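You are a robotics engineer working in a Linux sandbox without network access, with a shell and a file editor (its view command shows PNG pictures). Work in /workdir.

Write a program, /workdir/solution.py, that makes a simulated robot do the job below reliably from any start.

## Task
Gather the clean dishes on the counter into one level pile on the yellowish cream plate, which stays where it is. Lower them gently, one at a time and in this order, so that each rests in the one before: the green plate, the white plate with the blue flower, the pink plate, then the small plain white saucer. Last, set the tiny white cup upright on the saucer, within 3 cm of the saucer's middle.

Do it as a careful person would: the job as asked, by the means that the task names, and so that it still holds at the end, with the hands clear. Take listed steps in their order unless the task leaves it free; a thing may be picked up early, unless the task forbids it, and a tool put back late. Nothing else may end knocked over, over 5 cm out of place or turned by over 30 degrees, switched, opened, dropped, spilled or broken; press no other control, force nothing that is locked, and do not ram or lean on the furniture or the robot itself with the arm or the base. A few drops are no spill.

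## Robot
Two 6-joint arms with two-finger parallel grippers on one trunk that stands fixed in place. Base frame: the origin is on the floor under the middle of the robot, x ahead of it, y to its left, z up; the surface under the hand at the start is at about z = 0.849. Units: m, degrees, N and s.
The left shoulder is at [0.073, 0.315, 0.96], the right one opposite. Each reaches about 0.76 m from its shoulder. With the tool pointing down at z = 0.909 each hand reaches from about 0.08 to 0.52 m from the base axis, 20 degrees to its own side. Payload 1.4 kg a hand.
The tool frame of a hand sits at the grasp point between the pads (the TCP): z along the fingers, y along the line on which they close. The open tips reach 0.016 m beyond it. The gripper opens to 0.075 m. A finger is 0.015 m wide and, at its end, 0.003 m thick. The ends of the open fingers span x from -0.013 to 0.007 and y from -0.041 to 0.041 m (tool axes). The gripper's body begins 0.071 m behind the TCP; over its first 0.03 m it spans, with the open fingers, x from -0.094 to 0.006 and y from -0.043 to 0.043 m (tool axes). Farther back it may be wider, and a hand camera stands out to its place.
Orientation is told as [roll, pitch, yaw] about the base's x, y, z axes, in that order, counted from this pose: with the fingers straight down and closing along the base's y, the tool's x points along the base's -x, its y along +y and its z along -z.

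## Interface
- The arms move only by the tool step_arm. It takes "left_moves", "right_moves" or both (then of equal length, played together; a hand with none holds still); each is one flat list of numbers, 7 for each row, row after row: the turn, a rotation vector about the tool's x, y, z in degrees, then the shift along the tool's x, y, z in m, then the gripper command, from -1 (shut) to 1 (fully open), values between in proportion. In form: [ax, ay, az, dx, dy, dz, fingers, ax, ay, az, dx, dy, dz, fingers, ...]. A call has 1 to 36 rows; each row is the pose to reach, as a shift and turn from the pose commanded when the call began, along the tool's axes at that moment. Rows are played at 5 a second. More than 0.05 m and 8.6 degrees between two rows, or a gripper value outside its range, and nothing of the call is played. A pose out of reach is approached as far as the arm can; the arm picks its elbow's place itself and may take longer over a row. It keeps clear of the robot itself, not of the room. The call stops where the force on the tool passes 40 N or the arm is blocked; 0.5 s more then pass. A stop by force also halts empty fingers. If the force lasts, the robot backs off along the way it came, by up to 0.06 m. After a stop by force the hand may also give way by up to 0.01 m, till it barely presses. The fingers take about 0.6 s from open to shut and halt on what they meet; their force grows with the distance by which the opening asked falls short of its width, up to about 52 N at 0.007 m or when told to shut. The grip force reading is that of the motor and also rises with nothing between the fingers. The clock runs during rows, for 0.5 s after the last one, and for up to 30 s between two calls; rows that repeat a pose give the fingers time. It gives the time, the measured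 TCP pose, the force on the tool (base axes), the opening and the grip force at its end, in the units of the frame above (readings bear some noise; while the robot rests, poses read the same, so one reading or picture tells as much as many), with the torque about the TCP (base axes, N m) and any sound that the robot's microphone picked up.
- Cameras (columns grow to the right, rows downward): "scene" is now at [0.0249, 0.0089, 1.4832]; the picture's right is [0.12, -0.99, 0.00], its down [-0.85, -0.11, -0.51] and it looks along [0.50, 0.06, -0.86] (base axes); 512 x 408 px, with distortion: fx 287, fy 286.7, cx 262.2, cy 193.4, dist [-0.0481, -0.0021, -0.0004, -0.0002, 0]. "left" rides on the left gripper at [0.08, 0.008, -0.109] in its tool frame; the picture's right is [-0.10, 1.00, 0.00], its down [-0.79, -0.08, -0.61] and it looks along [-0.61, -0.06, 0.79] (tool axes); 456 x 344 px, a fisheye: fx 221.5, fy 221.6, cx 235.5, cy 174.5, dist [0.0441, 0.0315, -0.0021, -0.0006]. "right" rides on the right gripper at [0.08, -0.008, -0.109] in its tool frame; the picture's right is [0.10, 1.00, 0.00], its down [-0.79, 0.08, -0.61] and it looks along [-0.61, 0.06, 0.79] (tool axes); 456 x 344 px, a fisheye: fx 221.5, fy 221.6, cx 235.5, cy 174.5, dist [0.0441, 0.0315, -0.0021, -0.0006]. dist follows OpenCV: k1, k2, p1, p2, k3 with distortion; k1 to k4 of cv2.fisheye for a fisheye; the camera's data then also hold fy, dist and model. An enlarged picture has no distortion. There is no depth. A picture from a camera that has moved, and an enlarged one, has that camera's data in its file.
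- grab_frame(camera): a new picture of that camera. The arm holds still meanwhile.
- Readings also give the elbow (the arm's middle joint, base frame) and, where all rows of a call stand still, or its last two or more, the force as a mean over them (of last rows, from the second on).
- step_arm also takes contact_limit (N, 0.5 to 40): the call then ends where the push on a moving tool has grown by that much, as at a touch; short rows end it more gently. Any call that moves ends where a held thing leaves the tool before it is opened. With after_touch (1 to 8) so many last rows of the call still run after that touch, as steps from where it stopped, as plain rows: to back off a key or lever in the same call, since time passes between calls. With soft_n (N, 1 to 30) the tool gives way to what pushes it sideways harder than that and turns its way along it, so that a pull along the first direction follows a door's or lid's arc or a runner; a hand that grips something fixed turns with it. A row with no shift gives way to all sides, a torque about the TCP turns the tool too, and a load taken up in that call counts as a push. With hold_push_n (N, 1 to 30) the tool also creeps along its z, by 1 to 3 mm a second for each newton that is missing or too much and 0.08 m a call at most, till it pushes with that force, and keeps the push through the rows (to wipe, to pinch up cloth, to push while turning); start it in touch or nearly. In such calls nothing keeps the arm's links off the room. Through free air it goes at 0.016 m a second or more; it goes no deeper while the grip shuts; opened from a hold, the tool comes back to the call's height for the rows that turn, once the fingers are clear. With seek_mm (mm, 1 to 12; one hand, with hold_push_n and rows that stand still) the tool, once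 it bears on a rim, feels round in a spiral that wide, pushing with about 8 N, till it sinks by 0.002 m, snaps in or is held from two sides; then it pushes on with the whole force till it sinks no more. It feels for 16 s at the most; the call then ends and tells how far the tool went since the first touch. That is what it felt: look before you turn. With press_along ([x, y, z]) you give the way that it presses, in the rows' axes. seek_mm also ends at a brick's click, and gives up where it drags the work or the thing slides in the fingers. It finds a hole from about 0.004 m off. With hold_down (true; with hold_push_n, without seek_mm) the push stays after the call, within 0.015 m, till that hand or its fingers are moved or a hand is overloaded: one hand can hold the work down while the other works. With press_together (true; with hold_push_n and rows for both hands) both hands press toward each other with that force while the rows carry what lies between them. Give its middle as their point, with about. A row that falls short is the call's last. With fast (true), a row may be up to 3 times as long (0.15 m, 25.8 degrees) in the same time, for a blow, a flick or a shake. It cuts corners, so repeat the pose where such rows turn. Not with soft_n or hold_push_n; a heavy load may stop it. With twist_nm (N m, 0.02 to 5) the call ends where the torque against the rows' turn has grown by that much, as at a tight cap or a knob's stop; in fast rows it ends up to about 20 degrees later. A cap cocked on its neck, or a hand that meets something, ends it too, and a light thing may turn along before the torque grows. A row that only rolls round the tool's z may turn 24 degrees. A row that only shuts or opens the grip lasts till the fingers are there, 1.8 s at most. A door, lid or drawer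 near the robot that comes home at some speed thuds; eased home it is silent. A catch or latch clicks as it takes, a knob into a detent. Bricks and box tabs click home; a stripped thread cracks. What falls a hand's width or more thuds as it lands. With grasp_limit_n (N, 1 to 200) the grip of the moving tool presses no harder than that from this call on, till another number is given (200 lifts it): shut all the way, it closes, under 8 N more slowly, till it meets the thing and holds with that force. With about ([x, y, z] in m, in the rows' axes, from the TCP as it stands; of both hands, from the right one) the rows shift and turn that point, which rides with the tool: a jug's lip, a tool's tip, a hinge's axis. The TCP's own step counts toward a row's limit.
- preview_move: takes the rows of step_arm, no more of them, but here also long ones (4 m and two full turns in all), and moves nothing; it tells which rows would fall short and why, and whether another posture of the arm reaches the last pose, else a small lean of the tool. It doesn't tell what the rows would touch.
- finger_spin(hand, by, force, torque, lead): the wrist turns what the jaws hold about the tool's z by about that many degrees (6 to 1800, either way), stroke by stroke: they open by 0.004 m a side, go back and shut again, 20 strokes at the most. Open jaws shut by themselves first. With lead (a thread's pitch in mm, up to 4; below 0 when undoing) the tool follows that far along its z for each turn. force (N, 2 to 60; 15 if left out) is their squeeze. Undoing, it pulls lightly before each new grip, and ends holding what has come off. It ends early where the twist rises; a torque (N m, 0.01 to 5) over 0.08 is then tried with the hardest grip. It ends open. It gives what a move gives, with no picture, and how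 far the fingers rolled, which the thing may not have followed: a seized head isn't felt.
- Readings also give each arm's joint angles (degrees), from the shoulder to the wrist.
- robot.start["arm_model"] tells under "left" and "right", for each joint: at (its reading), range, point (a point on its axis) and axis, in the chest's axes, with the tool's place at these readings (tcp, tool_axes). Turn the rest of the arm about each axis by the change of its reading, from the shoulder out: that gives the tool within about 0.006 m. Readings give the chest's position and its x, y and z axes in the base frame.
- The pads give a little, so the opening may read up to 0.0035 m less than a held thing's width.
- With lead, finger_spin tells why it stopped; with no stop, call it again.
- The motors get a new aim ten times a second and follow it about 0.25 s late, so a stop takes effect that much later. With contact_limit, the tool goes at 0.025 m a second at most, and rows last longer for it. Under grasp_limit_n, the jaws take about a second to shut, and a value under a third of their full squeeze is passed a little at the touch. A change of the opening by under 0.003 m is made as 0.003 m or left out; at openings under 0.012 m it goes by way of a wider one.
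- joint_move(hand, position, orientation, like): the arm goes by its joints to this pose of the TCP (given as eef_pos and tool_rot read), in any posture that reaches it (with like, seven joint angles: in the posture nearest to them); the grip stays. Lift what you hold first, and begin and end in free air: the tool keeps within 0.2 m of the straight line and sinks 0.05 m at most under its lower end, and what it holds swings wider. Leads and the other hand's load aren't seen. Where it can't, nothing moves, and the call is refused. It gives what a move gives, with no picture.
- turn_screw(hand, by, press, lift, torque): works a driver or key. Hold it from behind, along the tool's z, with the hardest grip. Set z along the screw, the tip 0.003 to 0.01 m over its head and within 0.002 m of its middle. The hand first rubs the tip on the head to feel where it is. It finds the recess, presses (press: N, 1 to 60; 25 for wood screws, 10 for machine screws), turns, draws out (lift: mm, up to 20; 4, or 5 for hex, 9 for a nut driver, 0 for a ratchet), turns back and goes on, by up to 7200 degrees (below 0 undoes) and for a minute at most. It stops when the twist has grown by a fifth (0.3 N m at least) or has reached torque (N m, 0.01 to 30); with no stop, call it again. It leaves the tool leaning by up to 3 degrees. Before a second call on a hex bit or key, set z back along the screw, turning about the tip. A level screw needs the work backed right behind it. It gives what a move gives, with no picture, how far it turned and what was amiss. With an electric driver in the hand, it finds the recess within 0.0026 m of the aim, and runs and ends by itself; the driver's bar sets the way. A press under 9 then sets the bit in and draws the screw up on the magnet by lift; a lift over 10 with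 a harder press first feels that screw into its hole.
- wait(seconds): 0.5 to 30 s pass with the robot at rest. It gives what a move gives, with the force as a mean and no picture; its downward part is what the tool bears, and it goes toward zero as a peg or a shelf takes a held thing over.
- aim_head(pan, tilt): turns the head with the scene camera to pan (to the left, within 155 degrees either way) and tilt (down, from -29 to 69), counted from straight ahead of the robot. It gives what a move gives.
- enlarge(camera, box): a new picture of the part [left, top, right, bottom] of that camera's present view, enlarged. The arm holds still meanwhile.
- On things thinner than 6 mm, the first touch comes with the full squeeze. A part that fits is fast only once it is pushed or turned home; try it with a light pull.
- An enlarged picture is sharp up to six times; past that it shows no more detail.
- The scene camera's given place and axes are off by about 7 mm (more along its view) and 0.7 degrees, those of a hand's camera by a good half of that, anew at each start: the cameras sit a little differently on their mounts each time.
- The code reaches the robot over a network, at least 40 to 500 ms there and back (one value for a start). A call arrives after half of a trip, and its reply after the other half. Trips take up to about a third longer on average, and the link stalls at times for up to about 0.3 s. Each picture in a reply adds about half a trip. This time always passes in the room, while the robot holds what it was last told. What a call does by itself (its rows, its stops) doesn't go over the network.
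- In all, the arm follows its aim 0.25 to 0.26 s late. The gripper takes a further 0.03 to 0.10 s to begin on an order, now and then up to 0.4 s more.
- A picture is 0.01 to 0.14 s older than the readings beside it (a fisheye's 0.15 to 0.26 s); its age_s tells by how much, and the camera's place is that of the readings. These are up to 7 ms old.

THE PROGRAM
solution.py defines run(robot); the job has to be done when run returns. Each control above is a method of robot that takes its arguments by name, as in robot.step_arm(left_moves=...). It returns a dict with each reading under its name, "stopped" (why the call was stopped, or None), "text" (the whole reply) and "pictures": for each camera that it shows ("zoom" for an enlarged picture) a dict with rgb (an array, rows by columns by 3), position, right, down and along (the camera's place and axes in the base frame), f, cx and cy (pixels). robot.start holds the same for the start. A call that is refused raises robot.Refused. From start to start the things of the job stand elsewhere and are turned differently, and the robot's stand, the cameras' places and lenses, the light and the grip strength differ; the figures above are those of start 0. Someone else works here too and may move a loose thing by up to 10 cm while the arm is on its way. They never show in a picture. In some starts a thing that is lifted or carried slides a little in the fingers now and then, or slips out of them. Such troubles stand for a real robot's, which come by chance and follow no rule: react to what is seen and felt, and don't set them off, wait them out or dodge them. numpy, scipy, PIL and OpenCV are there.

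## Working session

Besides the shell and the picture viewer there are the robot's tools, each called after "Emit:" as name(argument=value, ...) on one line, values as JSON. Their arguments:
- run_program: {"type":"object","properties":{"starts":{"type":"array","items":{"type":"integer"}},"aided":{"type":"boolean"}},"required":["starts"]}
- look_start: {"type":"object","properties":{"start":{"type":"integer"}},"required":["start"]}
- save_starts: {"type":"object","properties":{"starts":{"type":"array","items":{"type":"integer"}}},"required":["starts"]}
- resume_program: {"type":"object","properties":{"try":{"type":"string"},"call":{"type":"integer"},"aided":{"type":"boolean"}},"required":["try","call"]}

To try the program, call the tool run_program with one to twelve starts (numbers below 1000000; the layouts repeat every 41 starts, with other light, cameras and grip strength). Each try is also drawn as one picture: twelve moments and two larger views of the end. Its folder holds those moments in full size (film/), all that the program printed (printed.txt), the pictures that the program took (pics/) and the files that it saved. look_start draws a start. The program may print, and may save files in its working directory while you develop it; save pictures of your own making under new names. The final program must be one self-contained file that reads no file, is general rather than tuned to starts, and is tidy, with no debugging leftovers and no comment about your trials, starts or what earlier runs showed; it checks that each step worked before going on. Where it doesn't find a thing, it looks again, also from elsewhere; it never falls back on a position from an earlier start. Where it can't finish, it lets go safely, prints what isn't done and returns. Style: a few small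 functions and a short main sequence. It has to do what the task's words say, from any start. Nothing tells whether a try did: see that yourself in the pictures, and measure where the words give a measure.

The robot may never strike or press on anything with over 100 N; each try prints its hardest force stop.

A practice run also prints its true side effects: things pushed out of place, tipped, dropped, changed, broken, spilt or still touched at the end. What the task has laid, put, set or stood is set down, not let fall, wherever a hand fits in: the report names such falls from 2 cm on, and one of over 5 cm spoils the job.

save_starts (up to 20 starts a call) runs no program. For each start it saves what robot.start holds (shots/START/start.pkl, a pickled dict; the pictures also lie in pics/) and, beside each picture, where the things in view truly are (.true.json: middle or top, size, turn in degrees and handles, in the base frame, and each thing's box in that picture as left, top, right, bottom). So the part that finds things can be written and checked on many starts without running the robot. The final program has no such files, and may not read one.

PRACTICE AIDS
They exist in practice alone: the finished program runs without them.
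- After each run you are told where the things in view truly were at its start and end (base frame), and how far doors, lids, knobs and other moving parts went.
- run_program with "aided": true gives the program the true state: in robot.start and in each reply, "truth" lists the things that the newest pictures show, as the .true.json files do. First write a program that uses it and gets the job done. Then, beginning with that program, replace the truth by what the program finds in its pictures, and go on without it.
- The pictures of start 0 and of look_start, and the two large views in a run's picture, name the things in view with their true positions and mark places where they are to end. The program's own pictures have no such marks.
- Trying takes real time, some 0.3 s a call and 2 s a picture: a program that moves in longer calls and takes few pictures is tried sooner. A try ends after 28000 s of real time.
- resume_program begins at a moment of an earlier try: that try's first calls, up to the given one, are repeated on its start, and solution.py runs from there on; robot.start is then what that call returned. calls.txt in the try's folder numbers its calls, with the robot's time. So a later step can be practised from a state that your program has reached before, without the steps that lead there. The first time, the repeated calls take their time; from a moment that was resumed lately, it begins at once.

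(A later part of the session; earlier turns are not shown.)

```bash
cd /workdir && cat build.sh && cat src/a_head.py src/b_vision.py
```

```text
#!/bin/bash
cd /workdir
if [ "$1" = final ]; then cat src/[a-e]_*.py > solution.py; else cat src/[a-e]_*.py src/z_debug.py > solution.py; fi
python3 -m py_compile solution.py
"""Pile the dishes on the cream plate, then set the cup on the saucer.

Every dish is pinched by its rim, with one finger under it and one over it. Dishes are
measured by fitting a circle to the rim: in the hand camera to pick them up, and in the
scene camera to lower them onto the pile.
"""
from dataclasses import dataclass

import cv2
import numpy as np
from scipy.ndimage import gaussian_filter, map_coordinates, maximum_filter
from scipy.spatial.transform import Rotation

COUNTER = 0.849
UP = np.array([0.0, 0.0, 1.0])


@dataclass(frozen=True)
class Shape:
    radius: float   # of the rim, inside its coloured line
    height: float   # of the rim over the foot
    wall: float     # slope of the wall, degrees
    bite: float     # how far the fingertips go down the wall
    opening: float  # of the fingers on the way in
    pitches: tuple  # of the fingers under the horizontal when picking, best first
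    lean: float     # of the dish away from the hand when it is let go, degrees
    seat: float     # height of its rim over the rim below at that moment


PLATE = Shape(0.0970, 0.0225, 23, 0.022, 0.030, (27,), 6, 0.013)
SAUCER = Shape(0.0712, 0.0245, 30, 0.020, 0.030, (33, 29, 25), 5, 0.011)
CUP = Shape(0.0237, 0.0230, 57, 0.014, 0.022, (55, 48, 42, 36, 31, 27, 24, 21), 0, 0.005)


class Trouble(Exception):
    """A step did not work out."""


def unit(v):
    return v / np.linalg.norm(v, axis=-1, keepdims=True)


def heading(degrees):
    return np.array([np.cos(np.radians(degrees)), np.sin(np.radians(degrees)), 0.0])


def swing(a, b):
    """The shortest rotation that takes direction a to direction b."""
    return Rotation.align_vectors([b], [a])[0].as_matrix()


@dataclass
class Rim:
    """A dish's rim as a circle in space."""
    centre: np.ndarray
    normal: np.ndarray
    radius: float

    def points(self, count=96):
        turn = np.linspace(0, 2 * np.pi, count, endpoint=False)
        flat = np.c_[np.cos(turn), np.sin(turn), 0 * turn]
        return self.centre + self.radius * flat @ swing(UP, self.normal).T

    def nudged(self, step):
        """Shifted by step[:3] and leaned by step[3:] toward x and y."""
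        lean = swing(UP, self.normal) @ [step[3], step[4], 0]
        return Rim(self.centre + step[:3], unit(self.normal + lean), self.radius)

    def tilt(self):
        return np.degrees(np.arccos(np.clip(self.normal[2], -1, 1)))


# ---------------------------------------------------------------- seeing

class View:
    """A picture with its camera model; shift corrects the camera's place."""

    def __init__(self, picture, shift=0.0):
        self.data = picture
        self.position = np.array(picture["position"]) + shift
        self.axes = np.array([picture["right"], picture["down"], picture["along"]])
        self.colour = gaussian_filter(np.log(picture["rgb"] + 10.0), (0.8, 0.8, 0))
        self.light = self.colour.mean(2)
        self.size = np.array(self.light.shape[::-1])

    def project(self, points):
        d = self.data
        x, y, z = np.moveaxis((points - self.position) @ self.axes.T, -1, 0)
        k = d.get("dist", np.zeros(4))
        if d.get("model") == "fisheye":
            off_axis = np.hypot(x, y) + 1e-9
            angle = np.arctan2(off_axis, z)
            scale = angle * np.polyval([*k[3::-1], 1], angle ** 2) / off_axis
        else:
            scale = np.polyval([k[1], k[0], 1], np.minimum((x * x + y * y) / z ** 2, 3)) / z
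        return np.stack([d["f"] * x * scale + d["cx"], d.get("fy", d["f"]) * y * scale + d["cy"]], -1)

    def light_at(self, pixels):
        return map_coordinates(self.light, [pixels[..., 1], pixels[..., 0]], order=1, mode="nearest")

    def colour_at(self, pixels):
        where = [pixels[..., 1], pixels[..., 0]]
        return np.stack([map_coordinates(self.colour[..., k], where, order=1, mode="nearest")
                         for k in range(3)], -1)

    def outline(self, rim):
        """The rim's pixels and their outward normals."""
        pixels = self.project(rim.points())
        along = np.roll(pixels, -1, 0) - np.roll(pixels, 1, 0)
        normals = unit(along[:, ::-1] * [1, -1])
        return pixels, normals * np.sign(np.sum((pixels - pixels.mean(0)) * normals))


def rim_edges(view, pixels, normals, span):
    """Per normal, the offset of the first drop in light from the inside out, or NaN."""
    offsets = np.arange(-span, span, 0.25)
    line = pixels[:, None] + offsets[:, None] * normals[:, None]
    side = 1.5 * normals[:, ::-1][:, None] * [1, -1]
    light = sum(view.light_at(line + k * side) for k in (-1, 0, 1)) / 3
    drop = np.pad(light[:, :-8] - light[:, 8:], ((0, 0), (4, 4)))
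    peaks = (drop == maximum_filter(drop, (1, 9))) & (drop > 0.07) & (drop > 0.3 * drop.max(1)[:, None])
    return np.where(peaks.any(1), offsets[peaks.argmax(1)], np.nan)


def consensus(slopes, offsets, tolerance, rng):
    """The smallest linear step that explains the most offsets, and which ones it explains."""
    def solve(rows):
        a = slopes[rows]
        at = np.swapaxes(a, -1, -2)
        return np.linalg.solve(at @ a + 0.3 * np.eye(5), at @ offsets[rows][..., None])[..., 0]

    steps = solve(rng.choice(np.flatnonzero(np.isfinite(offsets)), (1500, 5)))
    misses = np.nan_to_num(np.abs(steps @ slopes.T - offsets), nan=1e3)
    cost = np.minimum(misses / tolerance, 1).sum(1) + 0.5 * (steps ** 2).sum(1)
    agree = misses[cost.argmin()] < tolerance
    for _ in range(3):
        step = solve(np.flatnonzero(agree))
        agree = np.nan_to_num(np.abs(slopes @ step - offsets), nan=1e3) < tolerance
    return step, agree


def fit_rim(view, rim, slack=0.015):
    """Fit a rim that lies within about slack of the guess; also tells what share of it was seen."""
    rng = np.random.default_rng(0)
    spread = np.array([slack, slack, slack, 0.1, 0.1])
    span = 1.5 * slack * view.data["f"] / np.linalg.norm(rim.centre - view.position)
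    for span in np.geomspace(max(span, 6), 3, 5):
        pixels, normals = view.outline(rim)
        offsets = rim_edges(view, pixels, normals, span)
        if np.isfinite(offsets).sum() < 20:
            return rim, 0.0
        slopes = np.stack([np.sum((view.project(rim.nudged(s).points()) - pixels) * normals, 1)
                           for s in np.diag(spread / 100)], 1) * 100
        step, agree = consensus(slopes, offsets, max(1.2, span / 10), rng)
        rim = rim.nudged(step * spread)
    return rim, agree.mean()


def centred(view, rim, slack):
    """Shift the guess across the line of sight to where it outlines something bright."""
    pixels, normals = view.outline(rim)
    sight = unit(rim.centre - view.position)
    steps = np.linspace(-slack, slack, 41)
    shifts = np.stack(np.meshgrid(steps, steps, [0]), -1).reshape(-1, 3) @ swing(UP, sight).T
    moved = view.project(rim.points() + shifts[:, None])
    gap = 0.04 * np.ptp(pixels, axis=0).max() * normals
    contrast = np.clip(view.light_at(moved - gap) - view.light_at(moved + gap), -0.2, 0.35).mean(1)
    return Rim(rim.centre + shifts[contrast.argmax()], rim.normal, rim.radius)


def bright_discs(view, shape, count):
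    """The best places on the counter for a bright dish of this shape, as (score, rim)."""
    cell = 0.003
    xs, ys = np.arange(0.15, 1.05, cell), np.arange(-0.85, 0.85, cell)
    grid = np.stack(np.meshgrid(xs, ys, [COUNTER + shape.height], indexing="ij"), -1)[:, :, 0]
    blue = view.colour_at(view.project(grid))[..., 2].astype(np.float32)

    def shifted(offset):
        move = np.float32([[1, 0, -offset[1] / cell], [0, 1, -offset[0] / cell]])
        return cv2.warpAffine(blue, move, blue.shape[::-1], borderMode=cv2.BORDER_REPLICATE)

    ways = [heading(a) for a in range(0, 360, 10)]
    inner, outer = shape.radius - 0.007, shape.radius + (0.016 if shape is CUP else 0.009)
    contrast = np.tanh([(shifted(inner * w) - shifted(outer * w)) / 0.3 for w in ways]).clip(0)
    score = gaussian_filter(contrast.mean(0) - 0.3 * contrast.std(0), 1)
    score *= (np.abs(grid[..., 0] - 0.62) < 0.33) & (np.abs(grid[..., 1]) < 0.72)
    peaks = np.argwhere(score == maximum_filter(score, 21))
    peaks = peaks[np.argsort(-score[tuple(peaks.T)])][:count]
    return [(score[i, j], Rim(grid[i, j], UP, shape.radius)) for i, j in peaks]


def tint(view, rim):
    """The colour of a dish's wall, as (red over green, blue over green) in log units."""
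    wall = Rim(rim.centre - 0.004 * rim.normal, rim.normal, 0.8 * rim.radius)
    colour = view.colour_at(view.project(wall.points()))
    return np.median(colour[:, [0, 2]] - colour[:, [1]], 0)


FINGER_OUTLINE = np.array([[0.006, 0.050, -0.023], [0.0055, 0.0455, -0.0105], [0.0055, 0.040, 0.016],
                           [0.005, 0.0375, 0.015], [-0.0047, 0.0375, 0.0153], [-0.017, 0.0375, 0.002]])


def camera_shift(shots):
    """How far a hand camera sits off its nominal place, from (view, TCP, axes) of open fingers."""
    edge = np.concatenate([np.linspace(a, b, n, endpoint=False) for a, b, n in
                           zip(FINGER_OUTLINE, FINGER_OUTLINE[1:], (4, 8, 1, 3, 7))] + [FINGER_OUTLINE[-1:]])
    edges = np.stack([edge, edge * [1, -1, 1]])
    middles = (edges[:, 1:] + edges[:, :-1]) / 2

    def contrast(shifts, view, tcp, axes):
        normals = unit(np.diff(view.project(tcp + edges @ axes.T), axis=1)[..., ::-1] * [1, -1])
        pixels = view.project(tcp + (middles - shifts[:, None, None]) @ axes.T)
        change = np.linalg.norm(view.colour_at(pixels + normals) - view.colour_at(pixels - normals), axis=-1)
        return np.sqrt(change.clip(0, 1)).mean((1, 2))

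    best = np.zeros(3)
    for steps in (np.linspace(-0.012, 0.012, 25), np.linspace(-0.0015, 0.0015, 11)):
        shifts = best + np.stack(np.meshgrid(steps, steps, steps), -1).reshape(-1, 3)
        best = shifts[sum(contrast(shifts, *shot) for shot in shots).argmax()]
    return best


class Camera:
    """One of the robot's cameras; a hand camera is corrected by its arm's calibration."""

    def __init__(self, robot, name, shift=lambda: 0.0):
        self.robot, self.name, self.shift = robot, name, shift
        self.view = None

    def look(self):
        self.view = View(self.robot.grab_frame(camera=self.name)["pictures"][self.name], self.shift())
        return self.view

    def close_up(self, rim, margin):
        """A view of the rim and its surroundings, enlarged if they are small in the last picture."""
        pixels = self.view.project(Rim(rim.centre, rim.normal, rim.radius + margin).points())
        low, high = np.maximum(pixels.min(0), 0), np.minimum(pixels.max(0), self.view.size - 1)
        if max(high - low) > 200 or min(high - low) < 8:
            return self.view
        reply = self.robot.enlarge(camera=self.name, box=[int(v) for v in (*low, *high)])
        return View(reply["pictures"]["zoom"], self.shift())

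    def measure(self, guess, slack):
        """The rim that lies within slack of the guess, or None."""
        rim, seen = fit_rim(self.close_up(guess, 2 * slack), guess, slack)
        return rim if seen > 0.45 and np.linalg.norm(rim.centre - guess.centre) < 3 * slack + 0.02 else None
```

```bash
cd /workdir && cat src/c_arm.py src/d_plan.py
```

```text
# ---------------------------------------------------------------- moving

SIDES = {"left": 1, "right": -1}
TOOL_DOWN = np.diag([-1.0, 1.0, -1.0])
JOINT_RANGE = np.array([[-148, 173], [-88, 118], [2, 175], [-88, 88], [2, 178], [-118, 118]])
UPPER_ARM, FOREARM, FOREARM_KINK, WRIST = 0.264, 0.2522, 13.76, 0.0738
WRIST_TO_TCP = np.array([0.044, 0.0, 0.1664])


@dataclass
class Pose:
    tcp: np.ndarray
    axes: np.ndarray

    def plus(self, shift):
        return Pose(self.tcp + shift, self.axes)

    def toward(self, other, share):
        turn = Rotation.from_matrix(other.axes @ self.axes.T).as_rotvec()
        return Pose(self.tcp + share * (other.tcp - self.tcp), Rotation.from_rotvec(share * turn).as_matrix() @ self.axes)


def tool_axes(way, pitch, side):
    """Fingers toward a heading, pitched down; the camera left (1), below (0) or right (-1)."""
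    return Rotation.from_euler("ZYZ", [way, 90 + pitch, 90 * side], degrees=True).as_matrix()


def shoulder(hand):
    return np.array([0.06, 0.3 * SIDES[hand], 0.96])


def solve_arm(hand, pose):
    """The joint angles for a pose and the places of elbow and wrist, or None if out of reach."""
    wrist = pose.tcp - pose.axes @ WRIST_TO_TCP - shoulder(hand)
    pan = np.degrees(np.arctan2(wrist[1], wrist[0]))
    out = heading(pan)
    lean, bend, roll = Rotation.from_matrix(np.array([out, np.cross(UP, out), UP]) @ pose.axes).as_euler("YXZ")
    reach, rise = wrist @ out - 0.02 - WRIST * np.sin(lean), wrist[2] - WRIST * np.cos(lean)
    cosine = (reach ** 2 + rise ** 2 - UPPER_ARM ** 2 - FOREARM ** 2) / (2 * UPPER_ARM * FOREARM)
    if abs(cosine) > 1:
        return None
    fold = np.arccos(cosine)
    lift = np.arctan2(reach, rise) - np.arctan2(FOREARM * np.sin(fold), UPPER_ARM + FOREARM * cosine)
    links = np.array([(0.02 + UPPER_ARM * np.sin(lift)) * out + UPPER_ARM * np.cos(lift) * UP,
                      (0.02 + reach) * out + rise * UP, wrist]) + shoulder(hand)
    lift, fold, lean, bend, roll = np.degrees([lift, fold, lean, bend, roll])
    mirror, elbow = -SIDES[hand], fold + FOREARM_KINK
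    return np.array([mirror * pan, lift, elbow, lean - lift - elbow, 90 + mirror * bend, mirror * roll]), links


class Arm:
    def __init__(self, robot, hand):
        self.robot, self.hand = robot, hand
        self.opening, self.mount = 0.075, np.zeros(3)
        self.camera = Camera(robot, hand, lambda: self.pose.axes @ self.mount)
        self.read(robot.start)

    def read(self, reply):
        turn = Rotation.from_euler("xyz", reply[self.hand + "_tool_rot"], degrees=True)
        self.pose = Pose(np.array(reply[self.hand + "_eef_pos"]), turn.as_matrix() @ TOOL_DOWN)
        self.width = reply[self.hand + "_grip_width"]
        if reply["stopped"]:
            raise Trouble(reply["stopped"])

    def move(self, goal, stride=0.02, rest=1):
        """Go straight by the difference between the goal and the pose that is read."""
        shift = self.pose.axes.T @ (goal.tcp - self.pose.tcp)
        turn = Rotation.from_matrix(self.pose.axes.T @ goal.axes).as_rotvec(degrees=True)
        count = int(min(max(np.linalg.norm(shift) / stride, np.linalg.norm(turn) / 5) + 1, 36 - rest))
        shares = np.minimum(np.arange(1, count + rest + 1) / count, 1)
        rows = [float(v) for s in shares for v in (*s * turn, *s * shift, self.opening / 0.0375 - 1)]
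        self.read(self.robot.step_arm(**{self.hand + "_moves": rows}))

    def settle(self, goal, stride=0.02, tries=3):
        """Move, then make up for what the soft joints lag behind."""
        self.move(goal, stride)
        for _ in range(tries - 1):
            if np.linalg.norm(goal.tcp - self.pose.tcp) > 0.0015:
                self.move(goal, stride)

    def fingers(self, opening):
        self.opening = opening
        self.move(self.pose, rest=3)

    def jump(self, goal):
        """Go through free air by the joints."""
        angles = np.insert(solve_arm(self.hand, goal)[0], 2, 0)
        turn = Rotation.from_matrix(goal.axes @ TOOL_DOWN).as_euler("xyz", degrees=True)
        self.read(self.robot.joint_move(hand=self.hand, position=goal.tcp.tolist(),
                                        orientation=turn.tolist(), like=angles.tolist()))

    def drawn_in(self, point, side, height=0.12):
        """A folded pose over the counter's front, facing the point."""
        x, y, _ = point - shoulder(self.hand)
        way = np.degrees(np.arctan2(y, x))
        return Pose(shoulder(self.hand) + 0.32 * heading(way) + height * UP, tool_axes(way, 5, side))

    def park(self):
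        """Fold away to the side, out of the scene camera's sight."""
        self.jump(self.drawn_in(shoulder(self.hand) + heading(50 * SIDES[self.hand]), 0, 0.07))

    def wake(self):
        """Leave the start pose and calibrate the hand camera on the open fingers."""
        shots = [(View(self.robot.start["pictures"][self.hand]), self.pose.tcp, self.pose.axes)]
        self.move(self.pose.plus(0.09 * UP))
        self.park()
        self.mount = camera_shift(shots + [(self.camera.look(), self.pose.tcp, self.pose.axes)])


# ---------------------------------------------------------------- planning

@dataclass
class Dish:
    name: str
    shape: Shape
    rim: Rim
    tint: np.ndarray


@dataclass
class Pinch:
    """How a hand takes a rim: the fingers' heading and pitch, and the camera's side."""
    way: float
    pitch: float
    side: int

    def frame(self, rim):
        """Unit vectors inward, along the fingers and toward the upper finger, and the tool's axes."""
        level = swing(UP, rim.normal)
        axes = level @ tool_axes(self.way, self.pitch, self.side)
        return level @ heading(self.way), axes[:, 2], self.side * axes[:, 1], axes

    def wall_point(self, rim, shape):
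        """Where the lower fingertip meets the dish's underside."""
        inward, wall = self.frame(rim)[0], np.radians(shape.wall)
        return (rim.centre + (shape.bite * np.cos(wall) - rim.radius - 0.002) * inward
                - (shape.bite * np.sin(wall) + 0.003) * rim.normal)

    def around(self, rim, shape):
        """The open fingers astride the rim, the lower one just clear of what the dish stands on."""
        _, along, upper, axes = self.frame(rim)
        wall = self.wall_point(rim, shape)
        room = shape.height + (wall - rim.centre) @ rim.normal - 0.0065
        gap = np.clip(room / (upper @ rim.normal), 0.002, shape.opening / 2 - 0.003)
        return Pose(wall + (shape.opening / 2 - gap) * upper - 0.016 * along, axes)

    def before(self, rim, shape):
        """From here the fingers glide onto the rim."""
        inward, along, _, _ = self.frame(rim)
        glide = along if shape is CUP else unit(inward - 0.12 * rim.normal)
        return self.around(rim, shape).plus(-(shape.bite + 0.022) * glide)

    def lookout(self, rim, shape):
        """From here the hand camera sees the whole dish."""
        return self.around(rim, shape).plus(0.055 * UP - (0.035 + 0.35 * rim.radius) * heading(self.way))

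    def holding(self, rim, shape):
        """The shut fingers on the rim; the dish's wall then lies along them."""
        held = Pinch(self.way, shape.wall, self.side)
        _, along, upper, axes = held.frame(rim)
        return Pose(held.wall_point(rim, shape) + 0.0015 * upper - 0.016 * along, axes)


def seat(shape, below, way):
    """Where a dish's rim is when the fingers let go of it over the rim below."""
    return Rim(below.centre + shape.seat * UP, unit(UP + np.tan(np.radians(shape.lean)) * heading(way)), shape.radius)


def hand_points():
    """Points on the half-open hand's outside, in the tool frame."""
    sections = [(0.016, -0.005, 0.006, 0.018), (-0.02, -0.035, 0.006, 0.028), (-0.055, -0.07, 0.006, 0.044),
                (-0.075, -0.094, 0.006, 0.048), (-0.1, -0.094, 0.006, 0.045), (-0.14, -0.08, -0.01, 0.033),
                (-0.18, -0.09, 0.0, 0.045), (-0.11, 0.03, 0.1, 0.022)]
    return np.array([(x, y, z) for z, x0, x1, half in sections for x in np.linspace(x0, x1, 4) for y in (-half, half)])


HAND = hand_points()


def ease(hand, poses, obstacles):
    """From 1 (ample) down to below 0: room in the joints and to the obstacle rims in these poses."""
    worst = 1.0
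    for pose in poses:
        solved = solve_arm(hand, pose)
        if solved is None:
            return -9.0
        angles = solved[0]
        room = min(*(angles - JOINT_RANGE[:, 0]), *(JOINT_RANGE[:, 1] - angles), 0.7 * (angles[2] - FOREARM_KINK))
        worst = min(worst, (room - 3) / 12)
        points = pose.tcp + HAND @ pose.axes.T
        for rim in obstacles:
            beside = np.linalg.norm((points - rim.centre)[:, :2], axis=1) - rim.radius
            worst = min(worst, (np.maximum(beside, 1.5 * (points[:, 2] - rim.centre[2])).min() - 0.008) / 0.025)
    return worst


def hidden(hand, pose, rim, eye):
    """The share of a rim that the arm hides from the eye."""
    elbow, wrist, last = solve_arm(hand, pose)[1]
    balls = np.concatenate([np.linspace(elbow, wrist, 6), np.linspace(last, pose.tcp - 0.07 * pose.axes[:, 2], 4)]) - eye
    sights = unit(rim.points(24) - eye)
    return np.mean(np.linalg.norm(np.cross(sights[:, None], balls), axis=-1).min(1) < 0.055)


def twist(hand, pose):
    return abs(solve_arm(hand, pose)[0][4] - 90) / 90


def plan(dish, pile, others, eye):
    """The hand and its pinches at the dish and at the pile that leave the most room."""
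    shape, options = dish.shape, []
    for hand in SIDES:
        for side in (1, -1):
            takes, puts = [], []
            for way in range(-120, 121, 5):
                for pitch in shape.pitches:
                    take = Pinch(way, pitch, side)
                    grip = take.around(dish.rim, shape)
                    room = ease(hand, [grip, take.before(dish.rim, shape), take.lookout(dish.rim, shape),
                                       take.lookout(dish.rim, shape).plus(0.06 * UP), grip.plus(0.06 * UP)], others + [pile])
                    if room > 0:
                        takes.append((room - 0.3 * twist(hand, grip) - 0.025 * (shape.pitches[0] - pitch), take))
                put, goal = Pinch(way, shape.wall, side), seat(shape, pile, way)
                grip = put.holding(goal, shape)
                room = ease(hand, [grip, grip.plus(0.05 * UP), grip.plus(0.01 * UP - 0.05 * heading(way)),
                                   grip.plus(0.08 * UP - 0.05 * heading(way))], others)
                if room > 0:
                    puts.append((room - 0.3 * twist(hand, grip) - (shape is not CUP) * hidden(hand, grip, goal, eye), put))
            options += [(a + b - abs(take.way - put.way) / 600, hand, take, put) for a, take in takes for b, put in puts]
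    for _, hand, take, put in sorted(options, key=lambda option: -option[0]):
        start, end = take.around(dish.rim, shape), put.holding(seat(shape, pile, put.way), shape)
        start = Pose(np.r_[start.tcp[:2], end.tcp[2]], start.axes)
        if ease(hand, [start.toward(end, share).plus(0.03 * UP) for share in np.linspace(0, 1, 7)], []) > 0.2:
            return hand, take, put
    raise Trouble("no hand reaches it")
```

```bash
cd /workdir && cat src/e_main.py src/z_debug.py; cat mont.py; ls runs
```

```text
# ---------------------------------------------------------------- the job

def on_counter(scene, rim, shape):
    """A rim as the scene camera sees it, slid along the line of sight to its known height."""
    sight = rim.centre - scene.view.position
    return Rim(rim.centre + sight * (COUNTER + shape.height - rim.centre[2]) / sight[2], UP, rim.radius)


def search(scene, shape, count):
    """Dishes of this shape in the scene camera's last picture."""
    found = []
    for score, guess in bright_discs(scene.view, shape, count + 3):
        if len(found) < count and score > 0.35:
            rim = scene.measure(guess, 0.008)
            if rim is not None and rim.tilt() < 20:
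                found.append(Dish("", shape, rim, tint(scene.view, rim)))
    return found


def survey(scene):
    scene.look()
    plates = sorted(search(scene, PLATE, 4), key=lambda plate: plate.tint[0])
    small = search(scene, SAUCER, 1) + search(scene, CUP, 1)
    if len(plates) + len(small) < 6:
        raise Trouble("not all dishes are in sight")
    cream, white = sorted(plates[1:3], key=lambda plate: plate.tint[1])
    dishes = [cream, plates[0], white, plates[3], *small]
    for dish, name in zip(dishes, ("cream plate", "green plate", "white plate", "pink plate", "saucer", "cup")):
        dish.name, dish.rim = name, on_counter(scene, dish.rim, dish.shape)
    return dishes


def pick(arm, dish, take):
    shape = dish.shape
    lookout = take.lookout(dish.rim, shape)
    arm.jump(arm.drawn_in(lookout.tcp, take.side))
    arm.jump(lookout.plus(0.06 * UP))
    arm.opening = 0.06
    arm.move(lookout)
    rim = arm.camera.measure(centred(arm.camera.look(), dish.rim, 0.04), 0.01)
    if rim is None:
        raise Trouble("it is not where it was")
    arm.fingers(shape.opening)
    arm.settle(take.before(rim, shape), 0.01)
    arm.camera.look()
    near = arm.camera.measure(rim, 0.005)
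    if near is None:
        raise Trouble("it is not where it was")
    rim = Rim(near.centre, unit(rim.normal + near.normal), rim.radius)
    arm.settle(take.before(rim, shape), 0.01)
    arm.settle(take.around(rim, shape), 0.006, 2)
    arm.fingers(0)
    if arm.width < 0.001:
        raise Trouble("the fingers missed it")
    return rim


def carried(rim, start, end):
    """Where a held rim goes when the hand goes from start to end."""
    turn = end.axes @ start.axes.T
    return Rim(end.tcp + turn @ (rim.centre - start.tcp), turn @ rim.normal, rim.radius)


def bringing(pose, held, goal):
    """The hand's pose that brings a held rim to the goal."""
    turn = swing(held.normal, goal.normal)
    return Pose(goal.centre + turn @ (pose.tcp - held.centre), turn @ pose.axes)


def raised(rim, height):
    return Rim(rim.centre + height * UP, rim.normal, rim.radius)


def carry(arm, dish, pile, put):
    hover = put.holding(raised(seat(dish.shape, pile, put.way), 0.03), dish.shape)
    arm.settle(arm.pose.plus((hover.tcp[2] - arm.pose.tcp[2]) * UP), 0.008, 2)
    arm.settle(hover)


def lower(arm, scene, dish, seen, pile, put):
    shape = dish.shape
    held = raised(seat(shape, pile, put.way), 0.03)
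    goal = seat(shape, seen, put.way)
    held = Rim(held.centre + seen.centre - pile.centre, held.normal, held.radius)
    for height, slack in ((0.025, 0.02), (0.008, 0.008), (0, 0.006)):
        rim = scene.measure(held, slack)
        if rim is None:
            raise Trouble("lost sight")
        start = arm.pose
        arm.settle(bringing(start, rim, raised(goal, height)), 0.005, 2)
        held = carried(rim, start, arm.pose)
    scene.measure(held, 0.006)


def lower_cup(arm, dish, pile, put):
    shape = dish.shape
    goal = seat(shape, pile, put.way)
    held = carried(goal, put.holding(goal, shape), arm.pose)
    for height, slack in ((0.02, 0.012), (0, 0.006)):
        arm.camera.look()
        held, pile = arm.camera.measure(held, 0.006), arm.camera.measure(pile, slack)
        if held is None or pile is None:
            raise Trouble("lost sight")
        start = arm.pose
        goal = Rim(pile.centre + (shape.seat + height) * pile.normal, pile.normal, shape.radius)
        arm.settle(bringing(start, held, goal), 0.005, 2)
        held = carried(held, start, arm.pose)


def let_go(arm, dish, put):
    arm.fingers(0.02)
    back = -arm.pose.axes[:, 2] if dish.shape is CUP else unit(0.25 * UP - heading(put.way))
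    arm.move(arm.pose.plus(0.045 * back), 0.005)
    arm.move(arm.pose.plus(0.07 * UP))
    arm.jump(arm.drawn_in(arm.pose.tcp, put.side))
    arm.fingers(0.075)
    arm.park()


def run(robot):
    arms = {hand: Arm(robot, hand) for hand in SIDES}
    for arm in arms.values():
        arm.wake()
    scene = Camera(robot, "scene")
    dishes = survey(scene)
    seen = first = scene.measure(dishes[0].rim, 0.008)
    for k in range(1, 6):
        dish = dishes[k]
        pile = Rim(dishes[0].rim.centre + seen.centre - first.centre, UP, seen.radius)
        hand, take, put = plan(dish, pile, [d.rim for d in dishes[k + 1:]], scene.view.position)
        arm = arms[hand]
        pick(arm, dish, take)
        carry(arm, dish, pile, put)
        if dish.shape is CUP:
            lower_cup(arm, dish, pile, put)
        else:
            lower(arm, scene, dish, seen, pile, put)
        let_go(arm, dish, put)
        scene.look()
        seen = scene.measure(Rim(seen.centre + 0.005 * UP, UP, dish.shape.radius), 0.015)


# ======== DEBUG
import pickle, traceback
np.set_printoptions(precision=4, suppress=True, linewidth=200)
LOG = []
STATE = {'truth': None, 'robot': None, 'n': 0, 't': 0}
def _tell(near, rad=0.07):
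    T = [t for t in (STATE['truth'] or []) if 'size' in t and np.hypot(*(np.array(t['centre'][:2]) - near[:2])) < rad]
    return ' | '.join('%s %.0f %.0f %.0f t%d' % (t['name'][:3], *(np.array(t['centre']) * 1000), t['tilt']) for t in sorted(T, key=lambda t: -t['centre'][2]))
class Spy:
    def __init__(s, robot): s.r = robot; s.start = robot.start; s.Refused = robot.Refused
    def __getattr__(s, name):
        def call(**kw):
            r = getattr(s.r, name)(**kw); STATE['n'] += 1
            if r.get('pictures'): STATE['truth'] = r.get('truth')
            STATE['t'] = r.get('time', STATE['t'])
            if r.get('stopped'): print('   STOPPED', r['stopped'])
            extra = [l for l in r['text'].split('\n') if not l.startswith(('time', 'left', 'right', 'chest', 'head', 'taken')) and 'times;' not in l]
            if extra: print('   TEXT', extra)
            return r
        return call
_fit = fit_rim
def fit_rim(view, rim, *a, **k):
    out, seen = _fit(view, rim, *a, **k)
    LOG.append(dict(pic=view.data, pos=view.position, guess=(rim.centre, rim.normal, rim.radius), out=(out.centre, out.normal, out.radius), seen=seen, args=a, truth=STATE['truth'], step=STATE.get('step')))
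    print('   #%d fit r%.0f %s at %s n %s d %s seen %.2f   T: %s' % (len(LOG) - 1, rim.radius * 1000, 'S' if view.position[2] > 1.3 else 'H', (out.centre * 1000).round(1), np.degrees(out.normal[:2]).round(1), ((out.centre - rim.centre) * 1000).round(1), seen, _tell(out.centre)))
    return out, seen
def _wrap(name):
    f = globals().get(name)
    if f is None: return
    def g(*a, **k):
        STATE['step'] = name
        print('%s %s  [call %d, t %.0f]' % (name, ' '.join(x.name for x in a if isinstance(x, Dish)), STATE['n'], STATE['t']))
        r = f(*a, **k)
        if name == 'plan': print('   ', r)
        return r
    globals()[name] = g
for _n in ('survey', 'plan', 'pick', 'carry', 'lower', 'lower_cup', 'let_go', 'recover', 'locate', 'nudge', 'tidy'): _wrap(_n)
_settle = Arm.settle
def _s(self, goal, *a, **k):
    _settle(self, goal, *a, **k)
    print('      %s at %s err %s pitch %.1f w %.4f' % (self.hand, (self.pose.tcp * 1000).round(1), ((self.pose.tcp - goal.tcp) * 1000).round(1), -np.degrees(np.arcsin(self.pose.axes[2, 2])), self.width))
Arm.settle = _s
_fing = Arm.fingers
def _f(self, opening):
    if PEEK and opening < 0.025 and opening != 0.022: _peek(self, 'before fingers')
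    _fing(self, opening)
    print('      fingers %.3f -> %.4f at %s' % (opening, self.width, (self.pose.tcp * 1000).round(1)))
    if PEEK and opening < 0.025 and opening != 0.022: _peek(self, 'after fingers')
Arm.fingers = _f
def _peek(arm, tag):
    p = arm.robot.grab_frame(camera=arm.hand)['pictures'][arm.hand]
    LOG.append(dict(pic=p, pos=p['position'] + arm.pose.axes @ arm.mount, step=tag, truth=STATE['truth']))
    print('   #%d peek %s T: %s' % (len(LOG) - 1, tag, _tell(arm.pose.tcp, 0.14)))
_cs = camera_shift
def camera_shift(shots):
    r = _cs(shots); print('mount', (r * 1000).round(1), [(_cs([s]) * 1000).round(1) for s in shots]); return r
_run = run
def run(robot):
    global PEEK
    PEEK = 'truth' in robot.start
    try: _run(Spy(robot))
    except Exception: traceback.print_exc(file=__import__('sys').stdout)
    finally:
        for e in LOG: e['pic'] = dict(e['pic']); e['pic']['png'] = cv2.imencode('.png', e['pic'].pop('rgb'))[1]
        pickle.dump(LOG, open('log.pkl', 'wb'))
import sys,cv2,numpy as np
def mont(files,cols,out,scale=1.0,labels=None):
    ims=[]
    for i,f in enumerate(files):
        im=cv2.imread(f) if isinstance(f,str) else f
        im=cv2.resize(im,None,fx=scale,fy=scale,interpolation=cv2.INTER_CUBIC if scale>1 else cv2.INTER_AREA)
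        t=labels[i] if labels else (f[-30:] if isinstance(f,str) else str(i))
        cv2.putText(im,str(t),(3,14),cv2.FONT_HERSHEY_SIMPLEX,0.45,(0,255,255),1)
        ims.append(im)
    h=max(i.shape[0] for i in ims);w=max(i.shape[1] for i in ims)
    rows=(len(ims)+cols-1)//cols
    M=np.zeros((rows*h,cols*w,3),np.uint8)
    for k,im in enumerate(ims):
        M[k//cols*h:k//cols*h+im.shape[0],k%cols*w:k%cols*w+im.shape[1]]=im
    cv2.imwrite(out,M)
if __name__=='__main__':
    mont(sys.argv[4:],int(sys.argv[2]),sys.argv[1],float(sys.argv[3]))
003_start0
004_start0
```

Emit:
run_program(starts=[0], aided=true)

```text
start 0: the program ran to its end; ended at 258 s after 224 calls; force stops 0; side effects: none; picture: runs/005_start0/film.png
truly, at the start (base frame, m): melamine plate middle [0.425, 0.537, 0.861], turned 153.0 degrees; melamine plate middle [0.432, 0.204, 0.861], turned 114.0 degrees; melamine plate middle [0.499, -0.057, 0.861], turned -173.0 degrees; melamine plate middle [0.478, -0.288, 0.861], turned 1.0 degrees; lime saucer middle [0.68, 0.337, 0.861], turned 51.0 degrees; custard cup middle [0.675, 0.131, 0.861], turned -172.0 degrees; hot water pot switch middle [0.605, -0.492, 0.879], turned to -10.0 degrees (shut -10.0, open 10.0)
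truly, at the end (base frame, m): melamine plate middle [0.418, 0.22, 0.861], turned 115.0 degrees; melamine plate middle [0.406, 0.223, 0.873], turned -137.0 degrees; melamine plate middle [0.405, 0.228, 0.879], turned 15.0 degrees; lime saucer middle [0.406, 0.227, 0.884], turned 7.0 degrees; custard cup middle [0.406, 0.229, 0.887], turned -175.0 degrees; water jug middle [0.461, -0.714, 0.934], turned 140.0 degrees; hot water pot switch middle [0.605, -0.492, 0.879], turned to -10.0 degrees (shut -10.0, open 10.0); mango piece middle [0.444, -0.884, 0.865], turned -90.0 degrees; mango piece middle [0.476, -0.884, 0.865], turned -76.0 degrees; mango dish middle [0.46, -0.9, 0.862], turned -90.0 degrees; hot water pot middle [0.68, -0.51, 0.974], turned -90.0 degrees; mango piece middle [0.444, -0.916, 0.865], turned -83.0 degrees; hot water pot lid middle [0.709, -0.51, 1.115], turned to -0.0 degrees (shut 0.0, open 80.0)
truly, parts that move: hot water pot switch turns from -10 (shut) to 10 (open) degrees: -10 at the start, -10 to -10 on the way, -10 at the end; hot water pot lid turns from 0 (shut) to 80 (open) degrees: -0 at the start, -0 to -0 on the way, -0 at the end
 fit r24 H at [676.4 131.1 872.7] n [0.3 0.5] d [ 0.8 -0.   0.9] seen 0.93   T: cus 675 131 861 t0
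      fingers 0.022 -> 0.0220 at [618.4 154.5 932.5]
      left at [639.8 144.5 905.3] err [ 2.1 -1.1  0.1] pitch 54.8 w 0.0220
   #52 fit r24 H at [676.8 130.  872.3] n [0.3 0.5] d [ 0.3 -1.1 -0.4] seen 0.83   T: cus 675 131 861 t0
      left at [638.6 144.5 903.7] err [ 0.6  0.1 -1.1] pitch 54.9 w 0.0220
      left at [658.7 137.1 876.5] err [1.4 0.  1.2] pitch 54.8 w 0.0220
   #53 peek before fingers T: cus 675 131 861 t0
      fingers 0.000 -> 0.0035 at [658.4 136.8 876.6]
   #54 peek after fingers T: cus 680 128 865 t9
carry cup  [call 201, t 230]
      left at [657.5 137.3 934.2] err [-0.9  0.5 -6.1] pitch 55.6 w 0.0035
      left at [373.3 232.  939. ] err [-2.4  0.4 -1.3] pitch 57.4 w 0.0035
lower_cup cup  [call 206, t 240]
   #55 fit r24 H at [394.7 221.9 938.7] n [-5.9 -2.6] d [-2.6 -1.5 -0.6] seen 0.62   T: cus 394 221 928 t7 | lim 406 227 884 t5 | mel 404 228 879 t5 | mel 406 223 873 t4 | mel 411 226 867 t3 | mel 418 220 861 t0
   #56 fit r71 H at [408.5 227.3 893.4] n [ 4.4 -2.1] d [  8.8   4.5 -12.4] seen 0.75   T: cus 394 221 928 t7 | lim 406 227 884 t5 | mel 404 228 879 t5 | mel 406 223 873 t4 | mel 411 226 867 t3 | mel 418 220 861 t0
      left at [387.9 236.3 922. ] err [-1.4 -0.1 -0.4] pitch 66.7 w 0.0035
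   #57 fit r24 H at [410.1 224.7 916.5] n [ 4.2 -1.6] d [ 1.2 -1.6 -1.4] seen 0.65   T: cus 407 226 907 t4 | lim 406 227 884 t5 | mel 404 228 879 t5 | mel 406 223 873 t4 | mel 411 226 867 t3 | mel 418 220 861 t0
   #58 fit r71 H at [408.9 226.7 893.2] n [ 4.6 -2. ] d [ 0.4 -0.6 -0.2] seen 0.81   T: cus 407 226 907 t4 | lim 406 227 884 t5 | mel 404 228 879 t5 | mel 406 223 873 t4 | mel 411 226 867 t3 | mel 418 220 861 t0
      left at [386.9 238.7 903.3] err [-0.2  0.6 -0.7] pitch 67.7 w 0.0032
let_go cup  [call 214, t 246]
   #59 peek before fingers T: cus 406 229 888 t5 | lim 406 227 884 t5 | mel 404 228 879 t5 | mel 406 223 873 t4 | mel 411 226 867 t3 | mel 418 220 861 t0
      fingers 0.020 -> 0.0203 at [387.7 238.4 903.3]
   #60 peek after fingers T: cus 406 229 887 t5 | lim 406 227 884 t5 | mel 405 228 879 t5 | mel 406 223 873 t4 | mel 411 226 867 t3 | mel 418 220 861 t0
      fingers 0.075 -> 0.0745 at [ 375.7  245.8 1081.5]
   #61 fit r24 S at [398.3 224.4 911.9] n [ 4.2 -2.5] d [ 1.7  3.1 -3.7] seen 0.84   T: cus 406 229 887 t5 | lim 406 227 884 t5 | mel 405 228 879 t5 | mel 406 223 873 t4 | mel 411 226 867 t3 | mel 418 220 861 t0
```

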